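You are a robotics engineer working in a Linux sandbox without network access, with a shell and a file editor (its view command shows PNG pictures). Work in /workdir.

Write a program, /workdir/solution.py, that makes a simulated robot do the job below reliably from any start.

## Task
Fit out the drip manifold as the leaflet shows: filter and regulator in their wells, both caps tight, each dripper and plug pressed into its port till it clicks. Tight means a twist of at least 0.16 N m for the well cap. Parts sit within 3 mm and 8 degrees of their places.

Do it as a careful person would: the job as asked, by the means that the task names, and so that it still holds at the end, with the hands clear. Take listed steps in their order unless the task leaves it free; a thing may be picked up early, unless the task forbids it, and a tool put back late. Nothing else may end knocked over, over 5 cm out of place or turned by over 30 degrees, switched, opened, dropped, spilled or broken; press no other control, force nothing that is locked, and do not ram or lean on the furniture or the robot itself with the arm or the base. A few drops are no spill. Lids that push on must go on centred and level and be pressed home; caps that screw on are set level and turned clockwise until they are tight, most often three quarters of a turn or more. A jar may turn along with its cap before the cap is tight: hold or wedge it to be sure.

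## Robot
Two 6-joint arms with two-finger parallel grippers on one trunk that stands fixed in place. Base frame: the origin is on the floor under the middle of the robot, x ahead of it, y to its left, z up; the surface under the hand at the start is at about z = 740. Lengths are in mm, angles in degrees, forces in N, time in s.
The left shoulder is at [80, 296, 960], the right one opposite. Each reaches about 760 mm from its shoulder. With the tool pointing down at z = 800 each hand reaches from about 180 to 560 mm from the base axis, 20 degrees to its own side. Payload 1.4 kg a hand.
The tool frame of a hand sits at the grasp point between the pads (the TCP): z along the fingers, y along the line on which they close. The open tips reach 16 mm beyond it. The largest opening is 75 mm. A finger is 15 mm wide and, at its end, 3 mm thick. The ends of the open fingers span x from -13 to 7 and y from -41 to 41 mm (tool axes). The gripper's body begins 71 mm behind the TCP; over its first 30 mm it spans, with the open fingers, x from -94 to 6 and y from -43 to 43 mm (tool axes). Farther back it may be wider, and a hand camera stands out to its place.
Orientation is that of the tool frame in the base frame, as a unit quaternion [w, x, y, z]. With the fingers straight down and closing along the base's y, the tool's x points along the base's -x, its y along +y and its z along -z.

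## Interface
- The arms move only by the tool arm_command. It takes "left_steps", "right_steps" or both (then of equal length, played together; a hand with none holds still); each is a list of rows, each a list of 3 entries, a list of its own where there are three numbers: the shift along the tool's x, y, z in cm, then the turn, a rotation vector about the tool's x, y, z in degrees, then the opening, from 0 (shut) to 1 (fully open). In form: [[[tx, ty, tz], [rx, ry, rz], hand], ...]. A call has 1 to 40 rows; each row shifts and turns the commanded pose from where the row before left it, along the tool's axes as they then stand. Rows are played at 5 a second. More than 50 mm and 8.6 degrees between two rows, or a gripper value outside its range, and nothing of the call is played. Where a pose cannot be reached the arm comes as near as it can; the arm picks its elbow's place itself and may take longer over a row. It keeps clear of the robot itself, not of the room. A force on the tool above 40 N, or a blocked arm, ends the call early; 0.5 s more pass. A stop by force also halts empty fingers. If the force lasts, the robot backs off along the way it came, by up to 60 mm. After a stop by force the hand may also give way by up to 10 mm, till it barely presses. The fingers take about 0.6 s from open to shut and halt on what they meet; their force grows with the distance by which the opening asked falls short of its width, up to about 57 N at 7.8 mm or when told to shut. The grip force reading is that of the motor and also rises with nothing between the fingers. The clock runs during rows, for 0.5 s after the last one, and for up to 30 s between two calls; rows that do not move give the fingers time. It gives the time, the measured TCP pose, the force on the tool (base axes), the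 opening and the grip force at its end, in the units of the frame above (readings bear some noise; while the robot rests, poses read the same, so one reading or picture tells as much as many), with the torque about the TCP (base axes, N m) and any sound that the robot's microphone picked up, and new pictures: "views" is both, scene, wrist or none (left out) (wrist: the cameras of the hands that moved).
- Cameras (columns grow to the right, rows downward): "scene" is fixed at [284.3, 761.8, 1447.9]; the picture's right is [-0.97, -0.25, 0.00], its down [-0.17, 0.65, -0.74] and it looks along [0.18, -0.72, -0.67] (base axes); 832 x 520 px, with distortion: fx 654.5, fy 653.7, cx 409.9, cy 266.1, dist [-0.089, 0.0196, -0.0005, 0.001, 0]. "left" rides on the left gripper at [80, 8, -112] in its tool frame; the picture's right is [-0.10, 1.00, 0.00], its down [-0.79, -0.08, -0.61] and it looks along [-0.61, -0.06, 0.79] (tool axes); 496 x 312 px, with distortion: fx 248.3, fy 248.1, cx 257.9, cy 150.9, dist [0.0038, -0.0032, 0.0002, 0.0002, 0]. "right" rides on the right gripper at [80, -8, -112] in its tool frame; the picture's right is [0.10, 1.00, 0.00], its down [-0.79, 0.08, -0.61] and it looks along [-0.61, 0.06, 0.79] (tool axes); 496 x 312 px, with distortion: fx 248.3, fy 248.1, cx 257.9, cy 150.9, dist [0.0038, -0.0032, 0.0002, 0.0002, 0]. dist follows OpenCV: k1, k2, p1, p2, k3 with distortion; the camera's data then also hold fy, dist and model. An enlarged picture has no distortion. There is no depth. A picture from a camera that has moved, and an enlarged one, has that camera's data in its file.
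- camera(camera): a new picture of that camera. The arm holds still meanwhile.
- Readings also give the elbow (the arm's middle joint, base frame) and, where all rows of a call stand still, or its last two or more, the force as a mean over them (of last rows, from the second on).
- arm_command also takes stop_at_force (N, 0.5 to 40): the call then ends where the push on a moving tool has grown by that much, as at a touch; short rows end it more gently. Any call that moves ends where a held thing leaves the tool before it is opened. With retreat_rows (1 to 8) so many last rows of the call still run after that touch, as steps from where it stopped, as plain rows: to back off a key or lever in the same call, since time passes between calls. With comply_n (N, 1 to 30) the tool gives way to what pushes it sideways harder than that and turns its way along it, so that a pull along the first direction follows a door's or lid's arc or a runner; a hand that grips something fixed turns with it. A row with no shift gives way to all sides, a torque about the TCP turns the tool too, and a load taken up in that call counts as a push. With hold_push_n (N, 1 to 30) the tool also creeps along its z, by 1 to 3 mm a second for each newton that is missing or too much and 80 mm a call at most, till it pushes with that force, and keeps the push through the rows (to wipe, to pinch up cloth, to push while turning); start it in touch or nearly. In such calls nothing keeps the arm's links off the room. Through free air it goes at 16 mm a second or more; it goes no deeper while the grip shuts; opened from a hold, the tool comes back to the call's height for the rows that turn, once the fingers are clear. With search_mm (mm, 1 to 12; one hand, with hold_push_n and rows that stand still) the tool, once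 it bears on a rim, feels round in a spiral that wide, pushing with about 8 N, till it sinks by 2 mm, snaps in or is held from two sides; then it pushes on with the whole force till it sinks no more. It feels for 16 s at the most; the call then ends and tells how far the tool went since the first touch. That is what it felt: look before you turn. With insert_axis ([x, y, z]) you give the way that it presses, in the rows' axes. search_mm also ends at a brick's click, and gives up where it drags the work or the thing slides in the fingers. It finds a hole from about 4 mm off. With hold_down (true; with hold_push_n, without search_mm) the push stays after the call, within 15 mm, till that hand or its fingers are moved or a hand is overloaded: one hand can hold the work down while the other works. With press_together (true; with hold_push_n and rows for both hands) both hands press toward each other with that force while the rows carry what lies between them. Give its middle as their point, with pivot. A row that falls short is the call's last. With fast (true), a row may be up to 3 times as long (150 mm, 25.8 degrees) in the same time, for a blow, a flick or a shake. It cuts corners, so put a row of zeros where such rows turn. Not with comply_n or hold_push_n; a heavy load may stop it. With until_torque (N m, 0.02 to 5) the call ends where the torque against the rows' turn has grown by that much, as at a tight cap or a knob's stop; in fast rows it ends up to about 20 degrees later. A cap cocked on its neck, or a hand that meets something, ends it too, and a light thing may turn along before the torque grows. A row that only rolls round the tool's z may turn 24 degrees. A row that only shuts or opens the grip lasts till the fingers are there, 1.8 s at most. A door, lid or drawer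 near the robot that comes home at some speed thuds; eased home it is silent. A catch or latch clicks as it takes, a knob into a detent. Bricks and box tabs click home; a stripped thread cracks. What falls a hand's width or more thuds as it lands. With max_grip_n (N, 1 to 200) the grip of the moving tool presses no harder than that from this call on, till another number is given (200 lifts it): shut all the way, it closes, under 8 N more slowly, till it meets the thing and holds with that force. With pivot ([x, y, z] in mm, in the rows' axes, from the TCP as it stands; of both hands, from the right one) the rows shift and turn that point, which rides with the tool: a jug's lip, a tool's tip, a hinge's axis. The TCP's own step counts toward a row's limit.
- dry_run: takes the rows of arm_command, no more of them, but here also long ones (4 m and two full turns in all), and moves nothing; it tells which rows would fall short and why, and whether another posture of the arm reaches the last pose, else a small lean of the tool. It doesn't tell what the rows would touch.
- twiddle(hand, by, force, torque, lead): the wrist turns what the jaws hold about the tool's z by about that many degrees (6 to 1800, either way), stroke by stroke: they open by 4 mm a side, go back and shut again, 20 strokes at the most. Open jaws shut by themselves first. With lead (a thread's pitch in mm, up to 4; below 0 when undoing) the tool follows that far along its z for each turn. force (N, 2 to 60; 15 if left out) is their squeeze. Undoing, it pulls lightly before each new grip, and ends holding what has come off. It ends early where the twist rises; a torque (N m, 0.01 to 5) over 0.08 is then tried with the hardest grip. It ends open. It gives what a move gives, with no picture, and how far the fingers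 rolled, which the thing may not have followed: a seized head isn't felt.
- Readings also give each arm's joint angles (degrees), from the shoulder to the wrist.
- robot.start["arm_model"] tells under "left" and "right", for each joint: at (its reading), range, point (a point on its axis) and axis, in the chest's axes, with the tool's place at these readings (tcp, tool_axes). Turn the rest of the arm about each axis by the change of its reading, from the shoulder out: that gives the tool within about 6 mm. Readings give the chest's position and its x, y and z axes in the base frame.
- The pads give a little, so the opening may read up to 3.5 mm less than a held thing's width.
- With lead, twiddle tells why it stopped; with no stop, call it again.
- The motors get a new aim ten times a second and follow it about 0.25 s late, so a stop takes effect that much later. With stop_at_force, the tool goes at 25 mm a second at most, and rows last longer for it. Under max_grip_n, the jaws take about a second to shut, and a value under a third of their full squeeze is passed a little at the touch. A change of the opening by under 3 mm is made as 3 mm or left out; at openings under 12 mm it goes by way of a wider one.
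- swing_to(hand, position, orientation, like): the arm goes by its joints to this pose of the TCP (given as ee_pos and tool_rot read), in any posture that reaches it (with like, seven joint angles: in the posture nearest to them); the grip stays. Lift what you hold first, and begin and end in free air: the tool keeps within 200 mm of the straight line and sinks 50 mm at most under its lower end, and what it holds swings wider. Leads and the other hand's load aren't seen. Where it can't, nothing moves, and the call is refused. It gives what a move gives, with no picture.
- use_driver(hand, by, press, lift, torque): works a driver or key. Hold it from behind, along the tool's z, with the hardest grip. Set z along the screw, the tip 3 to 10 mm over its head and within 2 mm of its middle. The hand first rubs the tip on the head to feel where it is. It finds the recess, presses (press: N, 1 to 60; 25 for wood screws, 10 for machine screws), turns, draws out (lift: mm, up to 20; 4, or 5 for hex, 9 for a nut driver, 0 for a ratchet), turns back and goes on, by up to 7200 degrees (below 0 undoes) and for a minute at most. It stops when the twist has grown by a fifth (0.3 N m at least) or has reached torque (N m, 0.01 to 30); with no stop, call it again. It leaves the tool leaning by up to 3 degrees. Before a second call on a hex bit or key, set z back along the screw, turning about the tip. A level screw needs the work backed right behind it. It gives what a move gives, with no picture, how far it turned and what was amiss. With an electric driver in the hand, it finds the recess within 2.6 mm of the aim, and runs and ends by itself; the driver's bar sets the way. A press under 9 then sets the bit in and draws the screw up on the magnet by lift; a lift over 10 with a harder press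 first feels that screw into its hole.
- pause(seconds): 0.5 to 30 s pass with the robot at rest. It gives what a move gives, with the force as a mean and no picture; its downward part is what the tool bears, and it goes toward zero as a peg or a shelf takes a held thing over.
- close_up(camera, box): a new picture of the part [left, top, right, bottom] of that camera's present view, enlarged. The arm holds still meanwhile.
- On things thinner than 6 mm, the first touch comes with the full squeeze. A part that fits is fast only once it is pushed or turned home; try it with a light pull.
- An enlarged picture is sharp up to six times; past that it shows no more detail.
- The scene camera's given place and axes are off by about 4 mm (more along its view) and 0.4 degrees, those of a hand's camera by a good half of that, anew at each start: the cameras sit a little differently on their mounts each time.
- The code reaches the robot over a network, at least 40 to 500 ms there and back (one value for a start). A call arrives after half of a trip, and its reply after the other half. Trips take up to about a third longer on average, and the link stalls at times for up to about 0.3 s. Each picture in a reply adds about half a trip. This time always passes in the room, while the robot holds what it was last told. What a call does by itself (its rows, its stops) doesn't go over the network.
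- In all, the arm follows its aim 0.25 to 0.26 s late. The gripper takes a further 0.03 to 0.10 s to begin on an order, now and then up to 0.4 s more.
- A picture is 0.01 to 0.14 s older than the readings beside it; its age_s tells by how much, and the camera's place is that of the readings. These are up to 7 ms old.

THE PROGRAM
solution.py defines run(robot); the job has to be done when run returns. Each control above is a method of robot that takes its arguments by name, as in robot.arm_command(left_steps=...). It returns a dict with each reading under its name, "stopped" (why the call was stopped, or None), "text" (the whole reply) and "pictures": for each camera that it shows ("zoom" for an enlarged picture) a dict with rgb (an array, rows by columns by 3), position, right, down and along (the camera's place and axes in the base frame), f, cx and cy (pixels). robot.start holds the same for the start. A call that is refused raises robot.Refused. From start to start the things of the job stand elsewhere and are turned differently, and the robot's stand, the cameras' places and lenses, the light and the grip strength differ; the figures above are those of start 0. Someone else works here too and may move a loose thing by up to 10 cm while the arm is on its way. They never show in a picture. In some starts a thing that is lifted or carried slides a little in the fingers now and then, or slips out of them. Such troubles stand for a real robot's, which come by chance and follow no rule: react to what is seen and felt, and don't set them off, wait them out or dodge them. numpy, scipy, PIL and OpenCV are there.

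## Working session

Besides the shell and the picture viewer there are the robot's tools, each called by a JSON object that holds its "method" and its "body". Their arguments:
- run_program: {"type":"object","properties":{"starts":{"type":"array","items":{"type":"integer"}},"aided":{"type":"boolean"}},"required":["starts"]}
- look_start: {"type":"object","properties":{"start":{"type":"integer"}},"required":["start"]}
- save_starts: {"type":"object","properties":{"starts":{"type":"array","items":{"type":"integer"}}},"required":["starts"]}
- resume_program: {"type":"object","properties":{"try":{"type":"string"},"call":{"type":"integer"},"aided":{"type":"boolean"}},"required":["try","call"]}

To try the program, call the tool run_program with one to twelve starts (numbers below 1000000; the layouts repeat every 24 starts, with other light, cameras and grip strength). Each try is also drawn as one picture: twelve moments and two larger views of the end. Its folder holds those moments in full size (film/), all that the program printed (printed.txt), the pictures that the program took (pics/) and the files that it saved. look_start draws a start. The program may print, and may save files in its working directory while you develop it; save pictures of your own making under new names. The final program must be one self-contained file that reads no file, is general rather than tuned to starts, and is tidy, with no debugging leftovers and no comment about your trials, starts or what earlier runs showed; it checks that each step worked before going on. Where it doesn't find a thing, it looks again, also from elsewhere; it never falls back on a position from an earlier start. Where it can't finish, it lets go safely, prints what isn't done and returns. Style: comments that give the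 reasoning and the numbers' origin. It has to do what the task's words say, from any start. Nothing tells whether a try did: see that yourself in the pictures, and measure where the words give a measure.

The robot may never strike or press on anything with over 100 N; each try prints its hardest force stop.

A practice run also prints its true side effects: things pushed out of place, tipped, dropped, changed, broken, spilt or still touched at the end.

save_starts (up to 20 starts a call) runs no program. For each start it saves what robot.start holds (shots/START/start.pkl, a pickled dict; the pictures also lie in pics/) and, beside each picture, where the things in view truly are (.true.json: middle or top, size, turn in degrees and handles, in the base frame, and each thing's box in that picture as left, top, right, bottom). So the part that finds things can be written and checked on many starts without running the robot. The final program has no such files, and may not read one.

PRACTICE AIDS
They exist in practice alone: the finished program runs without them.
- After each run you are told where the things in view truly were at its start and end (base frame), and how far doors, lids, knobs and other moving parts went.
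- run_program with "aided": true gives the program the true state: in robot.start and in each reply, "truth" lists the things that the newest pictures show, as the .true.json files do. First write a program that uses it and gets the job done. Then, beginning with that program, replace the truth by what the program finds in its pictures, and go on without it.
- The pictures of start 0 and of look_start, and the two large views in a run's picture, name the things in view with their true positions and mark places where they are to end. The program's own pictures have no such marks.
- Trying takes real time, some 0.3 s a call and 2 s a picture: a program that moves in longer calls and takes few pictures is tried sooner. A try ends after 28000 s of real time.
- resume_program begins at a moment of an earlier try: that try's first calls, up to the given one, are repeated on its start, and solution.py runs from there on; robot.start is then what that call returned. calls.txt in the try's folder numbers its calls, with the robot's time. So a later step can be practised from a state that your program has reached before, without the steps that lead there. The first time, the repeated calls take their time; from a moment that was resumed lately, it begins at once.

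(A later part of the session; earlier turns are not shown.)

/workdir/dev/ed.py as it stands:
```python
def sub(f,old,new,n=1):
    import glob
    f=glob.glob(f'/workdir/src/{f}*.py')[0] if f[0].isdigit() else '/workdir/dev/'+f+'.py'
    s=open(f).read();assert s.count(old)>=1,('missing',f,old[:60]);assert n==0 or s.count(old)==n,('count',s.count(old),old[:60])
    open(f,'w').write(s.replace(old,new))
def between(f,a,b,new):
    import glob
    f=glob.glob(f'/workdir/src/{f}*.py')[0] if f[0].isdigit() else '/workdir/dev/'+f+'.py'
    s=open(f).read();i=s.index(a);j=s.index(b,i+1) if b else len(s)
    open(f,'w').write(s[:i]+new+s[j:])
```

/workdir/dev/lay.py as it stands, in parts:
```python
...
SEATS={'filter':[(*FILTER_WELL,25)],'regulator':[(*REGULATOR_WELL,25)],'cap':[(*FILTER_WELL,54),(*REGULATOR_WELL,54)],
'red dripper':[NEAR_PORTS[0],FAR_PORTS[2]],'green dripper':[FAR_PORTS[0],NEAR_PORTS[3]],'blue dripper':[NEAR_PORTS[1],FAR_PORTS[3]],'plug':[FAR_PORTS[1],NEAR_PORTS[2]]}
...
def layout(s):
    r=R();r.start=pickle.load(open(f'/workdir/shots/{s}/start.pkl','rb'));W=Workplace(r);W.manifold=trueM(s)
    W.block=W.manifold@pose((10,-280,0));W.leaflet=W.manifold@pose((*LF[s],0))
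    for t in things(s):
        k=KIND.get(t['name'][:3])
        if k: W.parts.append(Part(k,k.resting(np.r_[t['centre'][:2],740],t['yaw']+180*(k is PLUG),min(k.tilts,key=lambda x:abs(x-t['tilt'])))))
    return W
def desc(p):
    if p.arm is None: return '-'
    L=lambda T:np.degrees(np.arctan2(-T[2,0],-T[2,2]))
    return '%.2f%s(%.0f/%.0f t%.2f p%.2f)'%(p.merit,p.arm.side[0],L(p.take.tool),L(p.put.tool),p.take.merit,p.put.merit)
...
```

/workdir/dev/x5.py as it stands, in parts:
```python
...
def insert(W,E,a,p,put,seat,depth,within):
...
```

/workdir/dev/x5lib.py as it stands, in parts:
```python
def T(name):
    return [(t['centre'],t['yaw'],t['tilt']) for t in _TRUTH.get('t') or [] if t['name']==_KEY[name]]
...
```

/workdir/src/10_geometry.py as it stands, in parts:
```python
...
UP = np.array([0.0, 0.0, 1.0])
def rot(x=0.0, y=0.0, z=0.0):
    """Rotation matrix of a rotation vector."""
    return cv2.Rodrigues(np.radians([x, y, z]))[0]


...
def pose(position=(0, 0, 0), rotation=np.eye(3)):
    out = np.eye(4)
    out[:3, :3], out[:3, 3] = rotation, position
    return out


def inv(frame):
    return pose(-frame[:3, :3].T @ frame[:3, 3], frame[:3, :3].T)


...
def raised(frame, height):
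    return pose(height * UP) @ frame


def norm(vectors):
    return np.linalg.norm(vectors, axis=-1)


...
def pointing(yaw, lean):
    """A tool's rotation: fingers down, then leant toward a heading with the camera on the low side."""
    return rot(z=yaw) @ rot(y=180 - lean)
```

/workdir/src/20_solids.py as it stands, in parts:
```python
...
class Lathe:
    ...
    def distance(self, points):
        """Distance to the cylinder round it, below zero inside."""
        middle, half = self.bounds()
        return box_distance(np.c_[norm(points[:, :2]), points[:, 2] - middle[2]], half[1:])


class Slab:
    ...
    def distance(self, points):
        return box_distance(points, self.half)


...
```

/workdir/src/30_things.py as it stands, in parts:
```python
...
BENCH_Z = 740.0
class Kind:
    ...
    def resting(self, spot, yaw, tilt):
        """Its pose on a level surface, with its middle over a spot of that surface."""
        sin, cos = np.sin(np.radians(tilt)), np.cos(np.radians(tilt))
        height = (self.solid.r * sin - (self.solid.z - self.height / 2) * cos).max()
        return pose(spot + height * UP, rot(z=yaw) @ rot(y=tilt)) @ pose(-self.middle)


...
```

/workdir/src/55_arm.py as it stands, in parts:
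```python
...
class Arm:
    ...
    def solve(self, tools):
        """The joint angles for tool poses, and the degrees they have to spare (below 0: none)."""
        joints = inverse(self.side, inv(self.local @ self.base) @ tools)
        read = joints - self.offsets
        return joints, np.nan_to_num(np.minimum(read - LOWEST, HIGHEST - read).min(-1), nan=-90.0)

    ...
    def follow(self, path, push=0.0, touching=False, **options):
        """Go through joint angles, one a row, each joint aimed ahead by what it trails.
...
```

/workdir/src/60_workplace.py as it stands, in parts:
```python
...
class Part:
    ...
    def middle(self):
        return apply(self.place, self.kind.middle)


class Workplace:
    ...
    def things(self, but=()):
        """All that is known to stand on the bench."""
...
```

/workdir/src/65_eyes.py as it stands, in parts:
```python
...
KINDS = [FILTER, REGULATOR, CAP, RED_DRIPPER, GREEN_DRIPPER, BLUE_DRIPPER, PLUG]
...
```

```bash
cd /workdir && sed -n '/plan cap/,$p' runs/019_start0/log.txt | cut -c1-170 > /tmp/l; wc -l /tmp/l; head -n -40 /tmp/l | awk 'NR<14 || NR%5==0'; tail -40 /tmp/l
```

```text
347 /tmp/l
 156.6 #83 plan cap 0.8054700472097169 left [ -2.84  15.78 141.94  21.98 -15.45  86.8 ] [-10.5   37.06  89.43  39.    -0.04  -0.54] 15
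 161.8 #85 rest cap q 0.93 at [290.  281.3 757. ] yaw 68 tilt 0.3 | TRUE err [-4.   0.3  1. ] yaw -178.0 tilt 0 o034
 165.8 #87 at pick [ 0.11 -0.35  0.1 ] [-0.18 -0.15 -0.45]
 165.8 #87 settled [ 0.11 -0.35  0.1 ]
 168.9 #89 width 40.5 55.3
 170.7 #91 inhand q 0.84 moved [-0.05 -0.04 -0.33] [-0.09 -0.2   0.02] vs plan [-0.33 -0.04 -1.1 ] o035
 177.5 #94 inhand q 0.91 moved [ 0.17 -0.1  -0.21] [ 0.07  0.19 -0.02] vs plan [ 0.17 -0.06 -0.21] o036
 177.5 #95 sight True q 0.72 [-0.7   0.47 -0.62] [ 0.02 -0.11  0.01] o037
 179.3 #96 hover [ 1.36 -0.86  5.91  0.51] [([468.0, 322.0, 756.0], -89.0, 0), ([481.0, 217.0, 825.0], -98.0, 0)]
 180.7 #97 down [0.39 0.17 0.29 0.02] [-0.9, 1.1, 4.6]
 181.9 #98 seated [ 0.13  0.24 -0.5   0.12] [7.3, 1.3, 4.1]
 181.9 #99 sight True q 0.74 [ 0.16 -0.39  0.93] [-0.11 -0.03  0.03] o038
 181.9 #99 [([468.0, 322.0, 756.0], -89.0, 0), ([480.0, 218.0, 819.0], -98.0, 0)]
 184.7 #101 turn 0 10 [ 0.11 -0.48  0.2   0.25] [-0.03 -0.2   0.3  -0.24  0.14  0.21] [0.07, 0.24, 0.09] ([480.0, 218.0, 819.0], -109.0, 0)
 190.8 #106 turn 0 35 [ 0.12 -0.33  0.2   0.43] [-0.07 -0.39  0.63 -0.57  0.19  0.22] [-0.01, -0.2, 0.12] ([480.0, 218.0, 819.0], -134.0, 0)
 196.5 #111 turn 0 60 [-0.16 -0.14 -0.06  0.39] [ 0.01 -0.37  0.52 -0.46 -0.02  0.35] [-0.26, 0.07, 0.13] ([480.0, 218.0, 819.0], -159.0, 0)
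 202.0 #116 turn 0 85 [-0.22 -0.02 -0.48  0.25] [-0.03 -0.24  0.2  -0.12  0.09  0.25] [-0.1, 0.21, 0.08] ([480.0, 218.0, 818.0], 176.0, 0)
 207.4 #121 turn 0 110 [-0.61  0.81 -0.57  0.4 ] [-0.05 -0.3   0.27 -0.29 -0.07  0.27] [0.03, 0.25, 0.11] ([480.0, 218.0, 818.0], 151.0, 0)
 218.6 #128 back [ 2.4  -0.79  2.82  0.41]
 228.6 #135 turn 1 15 [ 0.77 -0.3   0.34  0.18] [ 0.03 -0.08  0.02  0.11 -0.1   0.55] [0.06, 0.0, 0.11] ([480.0, 218.0, 818.0], 131.0, 0)
 234.0 #140 turn 1 40 [ 0.61 -0.19 -0.31  0.25] [ 0.05 -0.04 -0.23  0.41 -0.21  0.59] [0.18, -0.23, 0.1] ([480.0, 218.0, 818.0], 105.0, 0)
 239.3 #145 turn 1 65 [ 0.4  -0.56 -0.21  0.34] [ 0.06  0.11 -0.48  0.68 -0.1   0.4 ] [0.3, 0.27, 0.08] ([480.0, 218.0, 818.0], 80.0, 0)
 245.0 #150 turn 1 90 [ 0.28 -0.49 -0.34  0.23] [ 0.01  0.01 -0.34  0.55 -0.01  0.48] [0.2, -0.05, 0.09] ([480.0, 218.0, 817.0], 55.0, 0)
 250.2 #155 turn 1 115 [-0.09 -0.44 -0.67  0.16] [-0.01 -0.16 -0.1   0.26  0.1   0.25] [0.12, -0.45, 0.11] ([480.0, 218.0, 817.0], 29.0, 0)
 255.3 #160 turn 1 140 [ 0.06 -0.41 -0.83  0.28] [-0.07 -0.02 -0.38  0.69  0.17  0.88] [0.2, 0.6, 0.1] ([480.0, 218.0, 817.0], 5.0, 0)
 260.9 #165 turn 1 165 [-0.4  -0.25 -1.03  0.18] [-0.01 -0.12 -0.24  0.49  0.12  1.01] [-0.05, 0.79, 0.11] ([480.0, 218.0, 817.0], -20.0, 0)
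 266.0 #170 turn 1 190 [-0.94  0.47 -1.28  0.18] [-0.04 -0.05 -0.41  0.47  0.08  0.77] [0.14, 0.55, 0.13] ([480.0, 218.0, 817.0], -45.0, 0)
 276.1 #177 back [ 3.19 -1.06  4.6   0.42]
 286.4 #184 turn 2 15 [ 0.66 -0.4   0.98  0.15] [ 0.04 -0.11  0.05  0.02 -0.1   0.8 ] [0.11, -0.26, 0.08] ([480.0, 218.0, 816.0], -63.0, 0)
 291.7 #189 turn 2 40 [ 0.28 -0.6   0.75  0.2 ] [-0.   -0.09 -0.03  0.09  0.02  0.73] [-0.07, -0.27, 0.14] ([480.0, 218.0, 816.0], -88.0, 0)
 297.2 #194 turn 2 65 [-0.05 -0.89  0.87  0.35] [-0.03 -0.05 -0.07  0.11  0.11  0.94] [-0.1, -0.09, 0.14] ([480.0, 218.0, 816.0], -112.0, 0)
 302.9 #199 turn 2 90 [-0.   -0.55  0.54  0.37] [-0.08  0.01 -0.27  0.42  0.2   0.61] [0.12, 0.18, 0.12] ([480.0, 218.0, 816.0], -137.0, 0)
 308.6 #204 turn 2 115 [-0.38 -0.42  0.44  0.33] [-0.03 -0.22  0.13 -0.01  0.04  0.89] [-0.47, 0.16, 0.12] ([480.0, 218.0, 816.0], -162.0, 0)
 314.1 #209 turn 2 140 [-0.34  0.02 -0.03  0.28] [-0.06 -0.21 -0.01  0.23  0.04  1.03] [-0.27, 0.28, 0.13] ([480.0, 218.0, 815.0], 173.0, 0)
 319.7 #214 turn 2 165 [-0.75  0.43 -0.17  0.31] [-0.01 -0.19 -0.07  0.19 -0.07  0.88] [0.02, -0.05, 0.08] ([480.0, 218.0, 815.0], 148.0, 0)
 325.1 #219 turn 2 190 [-0.69  0.88 -0.15  0.29] [-0.03 -0.15 -0.13  0.18 -0.09  0.63] [0.11, 0.39, 0.13] ([480.0, 218.0, 815.0], 123.0, 0)
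 336.0 #226 back [ 3.34 -1.51  6.01  0.7 ]
 346.1 #233 turn 3 15 [ 0.45 -0.64  1.38  0.25] [ 0.1   0.01 -0.18  0.24 -0.16  0.76] [0.15, 0.07, 0.13] ([480.0, 218.0, 815.0], 106.0, 0)
 351.2 #238 turn 3 40 [ 0.07 -0.65  0.98  0.32] [ 0.06  0.13 -0.5   0.56 -0.09  0.78] [0.09, 0.08, 0.09] ([480.0, 218.0, 815.0], 81.0, 0)
 357.3 #243 turn 3 65 [-0.11 -0.54  0.91  0.27] [ 0.03  0.12 -0.49  0.57 -0.08  0.78] [0.05, -0.36, 0.08] ([480.0, 218.0, 814.0], 56.0, 0)
 362.8 #248 turn 3 90 [-0.   -0.68  0.6   0.29] [-0.03 -0.07 -0.24  0.43  0.06  0.85] [0.01, -0.07, 0.08] ([480.0, 218.0, 814.0], 31.0, 0)
 368.7 #253 turn 3 115 [-0.63 -0.5   0.45  0.17] [ 0.03 -0.09 -0.24  0.36 -0.04  0.85] [-0.19, 0.78, 0.12] ([480.0, 218.0, 814.0], 6.0, 0)
 374.4 #258 turn 3 140 [-0.33 -0.21  0.42  0.1 ] [ 0.03 -0.08 -0.26  0.52 -0.12  1.2 ] [-0.27, 0.61, 0.13] ([480.0, 218.0, 814.0], -19.0, 0)
 379.7 #263 turn 3 165 [-0.62  0.34 -0.05  0.18] [-0.04 -0.14 -0.26  0.41  0.02  0.73] [0.09, 0.08, 0.07] ([480.0, 218.0, 814.0], -44.0, 0)
 385.3 #268 turn 3 190 [-0.94  1.07 -0.06  0.28] [-0.01  0.06 -0.59  0.68 -0.12  1.19] [-0.03, 0.61, 0.12] ([480.0, 218.0, 813.0], -69.0, 0)
 395.8 #275 back [ 2.76 -0.43  4.91  0.51]
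 405.8 #282 turn 4 15 [ 0.86 -0.33  1.6   0.36] [ 0.12 -0.01 -0.13  0.24 -0.31  0.83] [0.14, 0.14, 0.13] ([480.0, 218.0, 813.0], -85.0, 0)
 411.2 #287 turn 4 40 [ 0.84 -0.38  1.25  0.19] [-0.   -0.16  0.04  0.11 -0.14  1.06] [-0.07, -0.13, 0.06] ([480.0, 218.0, 813.0], -109.0, 0)
 416.6 #292 turn 4 65 [ 0.27 -0.82  1.48  0.27] [-0.01 -0.1  -0.    0.1  -0.03  1.17] [-0.02, -0.03, 0.14] ([480.0, 218.0, 813.0], -134.0, 0)
 422.4 #297 turn 4 90 [ 0.29 -0.65  0.95  0.24] [-0.02 -0.13 -0.09  0.32  0.03  0.84] [-0.03, -0.18, 0.1] ([480.0, 218.0, 813.0], -160.0, 0)
 428.2 #302 turn 4 115 [-0.23 -0.69  1.05  0.2 ] [ 0.02 -0.08 -0.15  0.35 -0.04  1.12] [-0.4, 0.47, 0.08] ([480.0, 218.0, 812.0], 176.0, 0)
 434.1 #307 turn 4 140 [-0.22 -0.14  0.61  0.3 ] [-0.05 -0.26  0.07  0.17  0.06  0.96] [0.02, -0.09, 0.09] ([480.0, 218.0, 812.0], 151.0, 0)
 439.4 #312 turn 4 165 [-0.98  0.33  0.49  0.48] [-0.04 -0.34  0.19 -0.15  0.03  0.69] [0.03, -0.04, 0.09] ([480.0, 218.0, 812.0], 125.0, 0)
 445.2 #317 turn 4 190 [-0.93  0.87  0.36  0.42] [ 0.04 -0.13 -0.19  0.25 -0.2   0.95] [0.05, 0.17, 0.08] ([480.0, 218.0, 812.0], 100.0, 0)
 455.6 #324 back [ 1.04 -0.31  2.68  0.23]
 465.4 #331 turn 5 15 [-0.05 -0.96  2.58  0.31] [ 0.06  0.13 -0.42  0.41  0.06  0.67] [0.28, 0.41, 0.12] ([480.0, 218.0, 812.0], 83.0, 0)
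 470.7 #336 turn 5 40 [-0.53 -0.96  2.25  0.35] [ 0.01  0.14 -0.52  0.49  0.19  0.5 ] [0.15, 0.06, 0.12] ([480.0, 218.0, 811.0], 58.0, 0)
 476.3 #341 turn 5 65 [-0.91 -0.69  2.12  0.51] [-0.11 -0.04 -0.22  0.13  0.28  0.9 ] [0.26, 0.28, 0.05] ([480.0, 218.0, 811.0], 34.0, 0)
 482.2 #346 turn 5 90 [-1.35 -0.09  1.78  0.39] [-0.08 -0.1  -0.19  0.08  0.06  0.88] [0.1, 0.06, 0.13] ([480.0, 218.0, 811.0], 9.0, 0)
 488.6 #351 turn 5 115 [-0.7   0.09  1.75  0.41] [-0.02 -0.34  0.21 -0.15 -0.1   0.76] [0.02, -0.15, 0.11] ([480.0, 218.0, 811.0], -16.0, 0)
 494.4 #356 turn 5 140 [-0.6   1.03  1.49  0.29] [-0.07 -0.2  -0.11  0.22 -0.2   0.8 ] [-0.04, 0.06, 0.1] ([480.0, 218.0, 811.0], -41.0, 0)
 499.5 #361 turn 5 165 [-0.26  1.36  1.39  0.41] [-0.   -0.15 -0.21  0.4  -0.37  0.85] [0.03, 0.07, 0.11] ([480.0, 218.0, 810.0], -66.0, 0)
 505.1 #366 turn 5 186 [-0.65  1.34  1.22  0.58] [-0.02 -0.33  0.07  0.19 -0.17  1.72] [-0.15, -0.48, 0.26] ([480.0, 218.0, 810.0], -86.0, 0)
 510.9 #371 turn 5 191 [-0.62  1.26  1.22  0.45] [-0.03 -0.2  -0.16  0.43 -0.07  1.82] [-0.12, -0.29, 0.33] ([480.0, 218.0, 810.0], -91.0, 0)
 522.2 #378 back [ 1.36 -0.03  3.47  0.31]
 533.0 #386 turn 6 4 [ 0.49 -0.54  2.59  0.59] [ 0.01  0.27 -0.63  0.51 -0.    1.65] [0.36, 0.66, 0.32] ([480.0, 218.0, 810.0], -94.0, 0)
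 539.2 #391 turn 6 9 [ 0.33 -0.7   2.44  0.58] [ 0.06  0.27 -0.66  0.52 -0.1   1.8 ] [0.38, 0.54, 0.41] ([480.0, 218.0, 810.0], -98.0, 0)
 544.9 #396 turn 6 14 [ 0.25 -0.73  2.81  0.71] [-0.02  0.09 -0.23 -0.63 -0.32  5.94] [0.01, -0.01, 1.04] ([480.0, 218.0, 810.0], -99.0, 0)
 550.7 #401 turn 6 19 [ 0.92 -0.51  2.42  1.01] [ 0.01  0.31 -0.72  0.13 -0.56  5.55] [0.14, 0.21, 0.95] ([480.0, 218.0, 810.0], -99.0, 0)
 556.4 #406 turn 6 24 [1.56 0.25 2.31 0.93] [ 0.03  0.17 -0.52  0.18 -0.89  4.95] [0.11, 0.13, 0.89] ([480.0, 218.0, 810.0], -99.0, 0)
 562.6 #411 turn 6 29 [2.79 0.81 2.34 1.14] [-0.3   0.13 -0.46  0.44 -0.43  4.71] [0.13, 0.19, 0.85] ([480.0, 218.0, 810.0], -99.0, 0)
 568.5 #416 turn 6 34 [3.64 1.35 2.12 1.34] [-0.27  0.16 -0.57  0.65 -0.94  5.75] [0.08, 0.06, 1.0] ([480.0, 218.0, 810.0], -99.0, 0)
 571.9 #419 turn 6 37 [2.26 0.96 2.32 0.87] [-0.26 -0.01 -0.21  0.04 -0.81  5.55] [0.04, 0.04, 0.94] ([480.0, 218.0, 810.0], -99.0, 0)
 573.1 #420 turn 6 38 [2.52 0.3  2.38 0.93] [-0.25 -0.06 -0.11  0.06 -0.63  5.36] [0.01, 0.06, 0.93] ([480.0, 218.0, 810.0], -99.0, 0)
 574.2 #421 turn 6 39 [2.79 0.55 2.43 0.88] [-0.24 -0.11 -0.02  0.03 -0.73  5.26] [0.06, 0.11, 0.95] ([480.0, 218.0, 810.0], -99.0, 0)
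 575.4 #422 turn 6 40 [3.43 0.89 1.94 1.29] [-0.24  0.15 -0.62  0.8  -0.93  5.45] [0.07, 0.08, 0.95] ([480.0, 218.0, 810.0], -99.0, 0)
 576.7 #423 turn 6 41 [3.57 0.97 2.25 0.99] [-0.23 -0.12 -0.05  0.2  -1.03  5.65] [-0.12, -0.13, 0.95] ([480.0, 218.0, 810.0], -99.0, 0)
 578.0 #424 turn 6 42 [3.33 1.18 2.13 0.92] [-0.22 -0.15 -0.03  0.12 -1.15  5.85] [0.05, 0.04, 0.96] ([480.0, 218.0, 810.0], -99.0, 0)
 579.2 #425 turn 6 43 [4.09 1.19 2.05 1.24] [-0.22  0.02 -0.37  0.7  -1.16  5.54] [0.07, 0.14, 0.94] ([480.0, 218.0, 810.0], -99.0, 0)
 580.4 #426 turn 6 44 [4.22 1.02 2.3  1.25] [-0.21  0.01 -0.28  0.62 -1.19  5.73] [0.16, 0.21, 1.01] ([480.0, 218.0, 810.0], -99.0, 0)
 581.4 #427 turn 6 45 [4.35 1.29 2.34 1.21] [-0.2  -0.04 -0.2   0.56 -1.31  5.73] [0.17, 0.19, 1.02] ([480.0, 218.0, 810.0], -99.0, 0)
 582.4 #428 turn 6 46 [4.52 1.32 2.37 1.22] [-0.19 -0.08 -0.12  0.49 -1.43  6.12] [0.2, 0.2, 1.09] ([480.0, 218.0, 810.0], -99.0, 0)
 583.5 #429 turn 6 47 [4.93 1.42 2.43 1.26] [-0.19 -0.12 -0.05  0.48 -1.55  6.31] [0.23, 0.23, 1.1] ([480.0, 218.0, 810.0], -99.0, 0)
 584.5 #430 turn 6 48 [4.9  1.62 2.44 1.22] [-0.18 -0.16  0.03  0.38 -1.68  6.5 ] [0.25, 0.21, 1.11] ([480.0, 218.0, 810.0], -99.0, 0)
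 585.7 #431 turn 6 49 [5.16 1.61 2.26 1.25] [-0.17 -0.19  0.04  0.46 -1.72  6.49] [0.13, 0.16, 1.14] ([480.0, 218.0, 810.0], -99.0, 0)
 586.8 #432 turn 6 50 [5.62 1.74 2.29 1.44] [-0.16 -0.1  -0.14  0.79 -1.75  6.18] [0.23, 0.25, 0.98] ([480.0, 218.0, 810.0], -99.0, 0)
 588.0 #433 turn 6 51 [5.74 1.7  2.32 1.42] [-0.16 -0.13 -0.07  0.76 -1.78  6.17] [0.18, 0.14, 1.06] ([480.0, 218.0, 810.0], -99.0, 0)
 589.1 #434 turn 6 52 [6.19 1.6  2.39 1.47] [-0.15 -0.17 -0.    0.8  -1.82  6.25] [0.17, 0.07, 1.09] ([480.0, 218.0, 810.0], -99.0, 0)
 590.3 #435 turn 6 53 [6.79 1.9  2.34 1.83] [-0.14  0.03 -0.4   1.37 -1.95  6.14] [0.07, 0.02, 0.89] ([480.0, 218.0, 810.0], -99.0, 0)
 591.5 #436 turn 6 54 [7.38 1.53 2.44 1.89] [-0.13  0.   -0.34  1.51 -1.79  5.62] [0.08, 0.03, 0.97] ([480.0, 218.0, 810.0], -99.0, 0)
 592.6 #437 turn 6 55 [7.83 1.58 2.51 1.95] [-0.13 -0.03 -0.28  1.56 -1.84  5.51] [0.09, 0.03, 0.97] ([480.0, 218.0, 810.0], -99.0, 0)
 593.6 #438 turn 6 56 [7.98 1.61 2.55 1.95] [-0.12 -0.06 -0.23  1.55 -1.88  5.49] [0.11, -0.02, 0.93] ([480.0, 218.0, 810.0], -99.0, 0)
 594.7 #439 turn 6 57 [8.21 1.58 2.59 1.98] [-0.11 -0.08 -0.17  1.52 -2.02  5.97] [0.17, 0.0, 1.05] ([480.0, 218.0, 810.0], -99.0, 0)
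 595.7 #440 turn 6 58 [8.58 1.31 2.64 2.03] [-0.1  -0.11 -0.12  1.54 -2.07  6.36] [0.19, 0.0, 1.15] ([480.0, 218.0, 810.0], -99.0, 0)
 596.7 #441 turn 6 59 [10.31  1.05  2.92  2.28] [-0.09 -0.14 -0.07  2.11 -1.41  3.24] [0.17, 0.12, 0.55] ([480.0, 218.0, 810.0], -99.0, 0)
 597.7 #442 turn 6 60 [10.86  0.91  3.01  2.37] [-0.09 -0.16 -0.03  2.18 -1.47  3.41] [0.16, 0.05, 0.63] ([480.0, 218.0, 810.0], -99.0, 0)
 598.8 #443 turn 6 61 [10.79  0.73  3.01  2.33] [-0.08 -0.18  0.02  2.11 -1.52  3.79] [0.21, 0.05, 0.65] ([480.0, 218.0, 810.0], -99.0, 0)
 600.0 #444 turn 6 62 [10.93  0.92  2.52  2.58] [-0.07 -0.03 -0.39  2.59 -1.68  4.07] [0.1, 0.17, 0.71] ([480.0, 218.0, 810.0], -99.0, 0)
 601.2 #445 turn 6 63 [11.66  0.71  2.94  2.73] [-0.06 -0.01 -0.35  2.69 -1.72  4.25] [0.08, 0.02, 0.75] ([480.0, 218.0, 810.0], -99.0, 0)
 602.2 #446 turn 6 64 [11.55  0.69  2.94  2.69] [-0.05 -0.03 -0.31  2.63 -1.78  4.43] [0.17, 0.02, 0.78] ([480.0, 218.0, 810.0], -99.0, 0)
 603.3 #447 turn 6 65 [11.81  0.61  2.99  2.73] [-0.04 -0.05 -0.28  2.66 -1.83  4.61] [0.17, 0.03, 0.83] ([480.0, 218.0, 810.0], -99.0, 0)
 604.3 #448 turn 6 66 [12.08  0.45  3.03  2.77] [-0.04 -0.06 -0.25  2.69 -1.89  4.88] [0.15, -0.01, 0.82] ([480.0, 218.0, 810.0], -99.0, 0)
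 605.4 #449 turn 6 67 [12.23  0.19  3.07  2.78] [-0.03 -0.08 -0.22  2.69 -1.96  5.35] [-0.02, -0.06, 0.97] ([480.0, 218.0, 810.0], -99.0, 0)
 606.4 #450 turn 6 68 [12.15  0.18  3.07  2.76] [-0.02 -0.09 -0.19  2.63 -2.12  5.93] [-0.07, -0.02, 1.1] ([480.0, 218.0, 810.0], -99.0, 0)
 607.9 #451 turn 6 69 [14.3  -0.51  3.43  3.13] [ 0.01 -0.1  -0.17  3.3  -0.88  0.91] [0.32, 0.01, 0.25] ([480.0, 218.0, 810.0], -98.0, 0)
 609.0 #452 turn 6 70 [14.34 -0.62  3.44  3.13] [ 0.02 -0.11 -0.15  3.28 -0.94  1.19] [0.3, 0.02, 0.23] ([480.0, 218.0, 810.0], -98.0, 0)
 610.0 #453 turn 6 71 [14.94 -0.9   3.54  3.25] [ 0.04 -0.12 -0.13  3.41 -0.89  0.96] [0.25, 0.03, 0.25] ([480.0, 218.0, 810.0], -98.0, 0)
 611.2 #454 turn 6 72 [15.27 -1.47  3.6   3.31] [ 0.02 -0.13 -0.11  3.48 -0.76  1.23] [0.3, -0.03, 0.32] ([480.0, 218.0, 810.0], -98.0, 0)
 612.2 #455 turn 6 73 [15.23 -1.41  3.6   3.29] [ 0.03 -0.14 -0.09  3.45 -0.92  1.71] [0.27, 0.01, 0.28] ([480.0, 218.0, 810.0], -98.0, 0)
 613.2 #456 turn 6 74 [15.15 -1.56  3.59  3.27] [ 0.04 -0.15 -0.08  3.42 -0.98  2.08] [0.2, 0.04, 0.36] ([480.0, 218.0, 810.0], -98.0, 0)
 614.3 #457 turn 6 75 [15.35 -1.85  3.63  3.31] [ 0.05 -0.15 -0.07  3.47 -0.94  2.16] [0.18, 0.02, 0.4] ([480.0, 218.0, 810.0], -98.0, 0)
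 616.0 #458    < arm_command stopped in row 2 (left hand): the held thing left the tool; the commanded pose is now the measured one ['stopped in row 2 (left hand): the he
```

```bash
cd /workdir
cat > src/70_plan.py <<'EOF'
# --------------------------------------------------------------------------------------
# Planning. A part that lies on its side has to turn by a right angle on its way, so the hand
# takes it leaning one way and sets it leaning the other. Each choice has a merit: 1 where
# there is room and reach to spare, 0 where there is none.
# --------------------------------------------------------------------------------------

Grip = namedtuple("Grip", "pose lean width merit")          # the part in the tool frame
Hold = namedtuple("Hold", "merit arm grip tool opening")    # a hand at a part that rests somewhere
Plan = namedtuple("Plan", "merit part take goal")
NO_HOLD, NO_PLAN = Hold(0.0, None, None, None, None), Plan(0.0, None, None, None)

PAD_POINTS = {(-1.5, 0, 6): 1.0, (-0.5, 0, 8.5): 0.9, (0.5, 0, 11.5): 0.5}     # with their merits
SPINS = np.array([pose(rotation=rot(z=spin)) for spin in range(0, 360, 10)])
HOVER = 40.0    # mm above a part from where the hand looks at it and goes straight down


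@lru_cache
def grips(kind):
    """Across its axis at any lean; or end to end, which only serves to shift it."""
    found = []
    for pad, merit in PAD_POINTS.items():
        found += [Grip(pose(pad, pointing(0, lean).T) @ pose(-kind.neck * UP), lean, 2 * kind.radius, merit)
                  for lean in range(-180, 180, 5)]
        found += [Grip(pose(pad, rot(x=turn)) @ pose(-kind.middle), np.nan, kind.height, 0.6 * merit) for turn in (90, -90)]
    return found


def merit_of(amount, ample):
    """Rises steeply from none, and still a little beyond what is ample."""
    share = np.maximum(amount, 0) / ample
    return 0.9 * np.minimum(share, 1) + 0.1 * share / (share + 1)


def ranked(choices):
    return sorted((choice for choice in choices if choice.merit > 0), key=lambda choice: -choice.merit)


def best_hold(place, arm, part, where, grip, gaps=(22, 14, 8), least=0.0):
    """The best way for a hand to be at a part with some grip, its fingers open by one of the gaps.
    The part is round, so the hand may be anywhere round its axis."""
    tools = where @ SPINS @ inv(grip.pose)
    # On a slanting line the fingers would push a part into the bench or lift it off it.
    merits = grip.merit * (1 - 1.5 * tools[:, 2, 1] ** 2) * (tools[:, 2, 2] < -0.3)
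    joints, spare = arm.solve(tools)
    merits *= merit_of(spare + 1, 10) * merit_of(np.nan_to_num(joints[:, 2]), 55)
    tools, merits, best = tools[merits > least], merits[merits > least], NO_HOLD
    for gap in gaps:
        bonus = merit_of(gap, gaps[0]) ** 0.5
        if len(tools) and merits.max() * bonus > max(best.merit, least):
            way = np.vstack([raised(tools, height) for height in (0, HOVER / 2, HOVER)])
            room = place.room(arm, way, grip.width + gap, [part]).reshape(3, -1).min(0)
            total = merits * bonus * merit_of(room, 6)
            if total.max() > best.merit:
                best = Hold(total.max(), arm, grip, tools[total.argmax()], grip.width + gap)
    return best


def hold_to_set(place, arm, part, goal, grip, least=0.0):
    """A part is let go a little above its goal, and by a small opening."""
    return best_hold(place, arm, part, raised(goal, 3), grip._replace(merit=1), (10,), least)._replace(grip=grip)


def holds_at_seat(place, part, seat):
    return ranked(hold_to_set(place, arm, part, seat, grip)
                  for arm in place.arms for grip in grips(part.kind) if abs(grip.lean) <= 65)


def plan_fitting(place, part, where, puts):
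    """The best way to take a part from a pose so that one of the holds at its seat can follow."""
    best = NO_PLAN
    for put in puts:
        if put.merit * put.grip.merit > best.merit:
            take = best_hold(place, put.arm, part, where, put.grip, least=best.merit / put.merit)
            if take.merit * put.merit > best.merit:
                best = Plan(take.merit * put.merit, part, take, None)
    return best


def free_places(place, part):
    """Poses in which a part could rest on the bare bench, at the roomiest spots within easy reach."""
    spots = np.array([(x, y, BENCH_Z) for x in range(280, 561, 20) for y in range(-440, 441, 20)])
    room, chosen = place.things([part]).distance(spots + 10 * UP, 90.0) - 0.05 * norm(spots[:, :2] - (400, 0)), []
    while len(chosen) < 10 and room.max() > 20:
        chosen.append(spots[room.argmax()])
        room[norm(spots - chosen[-1]) < 110] = 0
    return [part.kind.resting(spot, yaw, tilt) for spot in chosen for tilt in part.kind.tilts if tilt in (0, 90)
            for yaw in (range(0, 360, 30) if tilt else [0])]


def plan_shifting(place, part, puts):
    """The best way to move a part to a place from which it can be fitted. The search passes over
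    whatever can't beat the best so far by a fifth."""
    takes = ranked(best_hold(place, arm, part, part.place, grip) for arm in place.arms for grip in grips(part.kind))
    # Of the holds at the seat, the best of each arm and each way of leaning will do.
    puts = ranked({(put.arm, round(put.grip.lean / 50), abs(put.grip.lean) > 50): put
                   for put in sorted(puts, key=lambda put: put.merit * put.grip.merit)}.values())
    best = NO_PLAN
    for onward in ranked(plan_fitting(place, part, goal, puts)._replace(goal=goal) for goal in free_places(place, part)):
        for take in takes:
            bound = take.merit * onward.merit
            if bound > 1.2 * best.merit:
                merit = bound * hold_to_set(place, take.arm, part, onward.goal, take.grip, best.merit / bound).merit
                if merit > best.merit:
                    best = Plan(merit, part, take, onward.goal)
    return best


EOF
cat > /tmp/e.py <<'EOF'
import sys;sys.path.insert(0,'/workdir/dev')
from ed import *
between('lay','def desc','','''def desc(p):
    if p.take is None: return '-'
    L=lambda T:np.degrees(np.arctan2(-T[2,0],-T[2,2]))
    return '%.2f%s(%.0f/%.0f t%.2f)'%(p.merit,p.take.arm.side[0],L(p.take.tool),p.take.grip.lean,p.take.merit)
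if __name__=='__main__':
  for s in map(int,sys.argv[1:]):
    W=layout(s);t0=time.time();o=[]
    for k in KINDS:
        for p,st in zip([p for p in W.parts if p.kind is k],SEATS[k.name]):
            seat=W.manifold@pose((*st,41.5)[:3]);puts=holds_at_seat(W,p,seat);pl=plan_fitting(W,p,p.place,puts);d=k.name[:3]+' '+desc(pl)
            if pl.merit<.3: sh=plan_shifting(W,p,puts);d+=' S '+desc(sh);pl=max(pl,sh,key=lambda p:p.merit)
            o.append(d+' at %s'%p.middle[:2].round() if pl.merit<.3 else 'S' if pl.goal is not None else '.')
            p.place=seat
    print(s,'%.0fs'%(time.time()-t0),' '.join(o),flush=True)
''')
EOF
python /tmp/e.py; export OMP_NUM_THREADS=1 OPENBLAS_NUM_THREADS=1; cd dev; (timeout 560 python lay.py 0 1 2 3 4 5 6 7 8 9 10 11 > /tmp/a & timeout 560 python lay.py 12 13 14 15 16 17 18 19 20 21 22 23 >/tmp/b; wait); cat /tmp/a /tmp/b
```

```text
0 57s . . . . . . . gre - S 0.26r(30/nan t0.38) at [ 640. -232.] S blu 0.05r(35/-55 t0.07) S 0.05r(35/-55 t0.07) at [623. -17.] plu - S 0.00l(-35/-125 t0.02) at [398. -41.] plu 0.15r(25/-65 t0.44) S 0.04r(30/-60 t0.44) at [ 534. -101.]
1 51s . . . . red - S 0.26r(30/nan t0.38) at [ 648. -269.] . S . blu - S 0.27r(30/nan t0.38) at [589. -94.] S plu - S 0.11r(15/-75 t0.42) at [ 589. -301.] plu 0.01r(30/-60 t0.03) S 0.07r(20/-70 t0.42) at [ 601. -176.]
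2 45s . . . . . S . . S S plu 0.00r(45/-45 t0.43) S 0.11r(45/-45 t0.43) at [591. -45.] plu - S 0.02r(20/110 t0.09) at [ 602. -106.]
3 48s . . . . . S gre 0.02l(50/-40 t0.07) S 0.26r(30/nan t0.38) at [605. -83.] . S . plu - S 0.07r(40/nan t0.26) at [ 623. -145.] plu - S 0.03r(-35/-125 t0.34) at [ 647. -266.]
4 32s . . . . . S . S . blu - S 0.23r(30/nan t0.32) at [ 328. -471.] . plu - S 0.13r(5/95 t0.78) at [ 459. -467.]
5 39s . . . . S . S . . S plu - S 0.03r(40/nan t0.10) at [ 463. -251.] .
6 37s . . . . . red - S 0.16r(40/130 t0.23) at [464. -99.] gre - S 0.25r(30/nan t0.35) at [ 634. -181.] gre - S 0.20r(40/nan t0.28) at [ 648. -139.] . . plu - S 0.20r(0/-90 t0.79) at [ 471. -308.] .
7 50s . . . . . . gre - S 0.12r(30/-60 t0.18) at [588. -10.] gre - S 0.24r(30/nan t0.34) at [595. -53.] S S plu - S 0.07l(45/-45 t0.29) at [660.  25.] plu - S 0.04r(40/130 t0.44) at [ 622. -117.]
8 27s . . . . . . gre - S 0.01r(10/-80 t0.01) at [569. -95.] . S . . plu - S 0.13r(-30/-120 t0.77) at [ 492. -547.]
9 44s . . . . S S S S blu - S 0.27r(30/nan t0.38) at [ 613. -176.] blu - S 0.08r(0/nan t0.11) at [ 519. -300.] plu 0.02r(50/-40 t0.18) S 0.20r(5/-85 t0.79) at [ 364. -204.] .
10 54s . . . . S . S S S . plu - S 0.06r(50/140 t0.24) at [ 383. -181.] plu 0.10r(45/-45 t0.38) S 0.06r(45/-45 t0.38) at [ 718. -312.]
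11 55s . . . . S . gre - S 0.24l(30/nan t0.34) at [630. 167.] gre - S 0.23r(25/115 t0.33) at [496.  -8.] blu 0.23l(40/-50 t0.27) S 0.19l(40/-50 t0.27) at [388. 190.] blu - S 0.17r(50/140 t0.24) at [653. -62.] plu - S - at [727. -70.] .
12 55s . . . . . red - S 0.20r(40/nan t0.28) at [ 651. -130.] S S . S plu - S - at [622.  81.] plu - S 0.07r(5/95 t0.78) at [ 517. -313.]
13 49s . . . . . S S gre 0.23l(50/-40 t0.26) S 0.17l(45/-45 t0.25) at [581.   4.] . blu - S 0.06r(0/-90 t0.08) at [392.  89.] plu - S - at [682. -47.] .
14 35s . . . . . . S . . blu - S - at [656.  21.] . plu - S 0.02r(50/nan t0.26) at [625. -58.]
15 39s . . . . . . S . blu 0.17r(-25/65 t0.19) S 0.27r(30/nan t0.38) at [ 640. -288.] S plu - S 0.07r(0/-90 t0.27) at [ 620. -419.] .
16 38s . . . . S . gre - S 0.19r(20/110 t0.28) at [581. -71.] S . . . plu - S 0.02r(40/nan t0.26) at [ 656. -103.]
17 43s . . . . red - S 0.00r(35/125 t0.01) at [ 571. -105.] . S S . . . plu - S - at [659. -56.]
18 45s . . . . red 0.19r(-25/65 t0.22) S 0.27r(30/nan t0.38) at [ 624. -190.] . . S blu - S - at [589.  87.] . plu - S 0.07r(20/nan t0.27) at [ 454. -160.] plu - S - at [649. -33.]
19 44s . . . . . red 0.10r(45/-45 t0.12) S 0.12r(40/nan t0.17) at [ 390. -105.] gre - S 0.04l(-15/-105 t0.05) at [648.  58.] S S . plu - S 0.04r(35/125 t0.16) at [618. -68.] .
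20 38s . . . . red - S 0.00r(15/105 t0.01) at [598. -16.] red 0.15r(30/-60 t0.20) S 0.25r(-5/85 t0.35) at [ 605. -124.] S . blu 0.25r(-25/65 t0.28) S 0.27r(30/nan t0.38) at [ 618. -251.] . plu 0.06r(-25/65 t0.08) S 0.20r(0/90 t0.79) at [ 496. -372.]
21 40s . . . . . red - S 0.04r(26/-110 t0.06) at [ 529. -294.] S gre - S 0.20r(20/-70 t0.28) at [ 634. -292.] S S . plu - S - at [ 747. -338.]
22 29s . . . . . S . blu - S 0.02r(0/nan t0.03) at [ 246. -448.] . plu - S 0.20r(-20/-110 t0.79) at [ 233. -315.] .
23 49s . . . cap - S - at [778. 327.] red - S 0.08r(0/-90 t0.11) at [627. -51.] . S gre - S - at [597.  37.] . . plu - S 0.20r(0/90 t0.79) at [ 456. -321.] .
```

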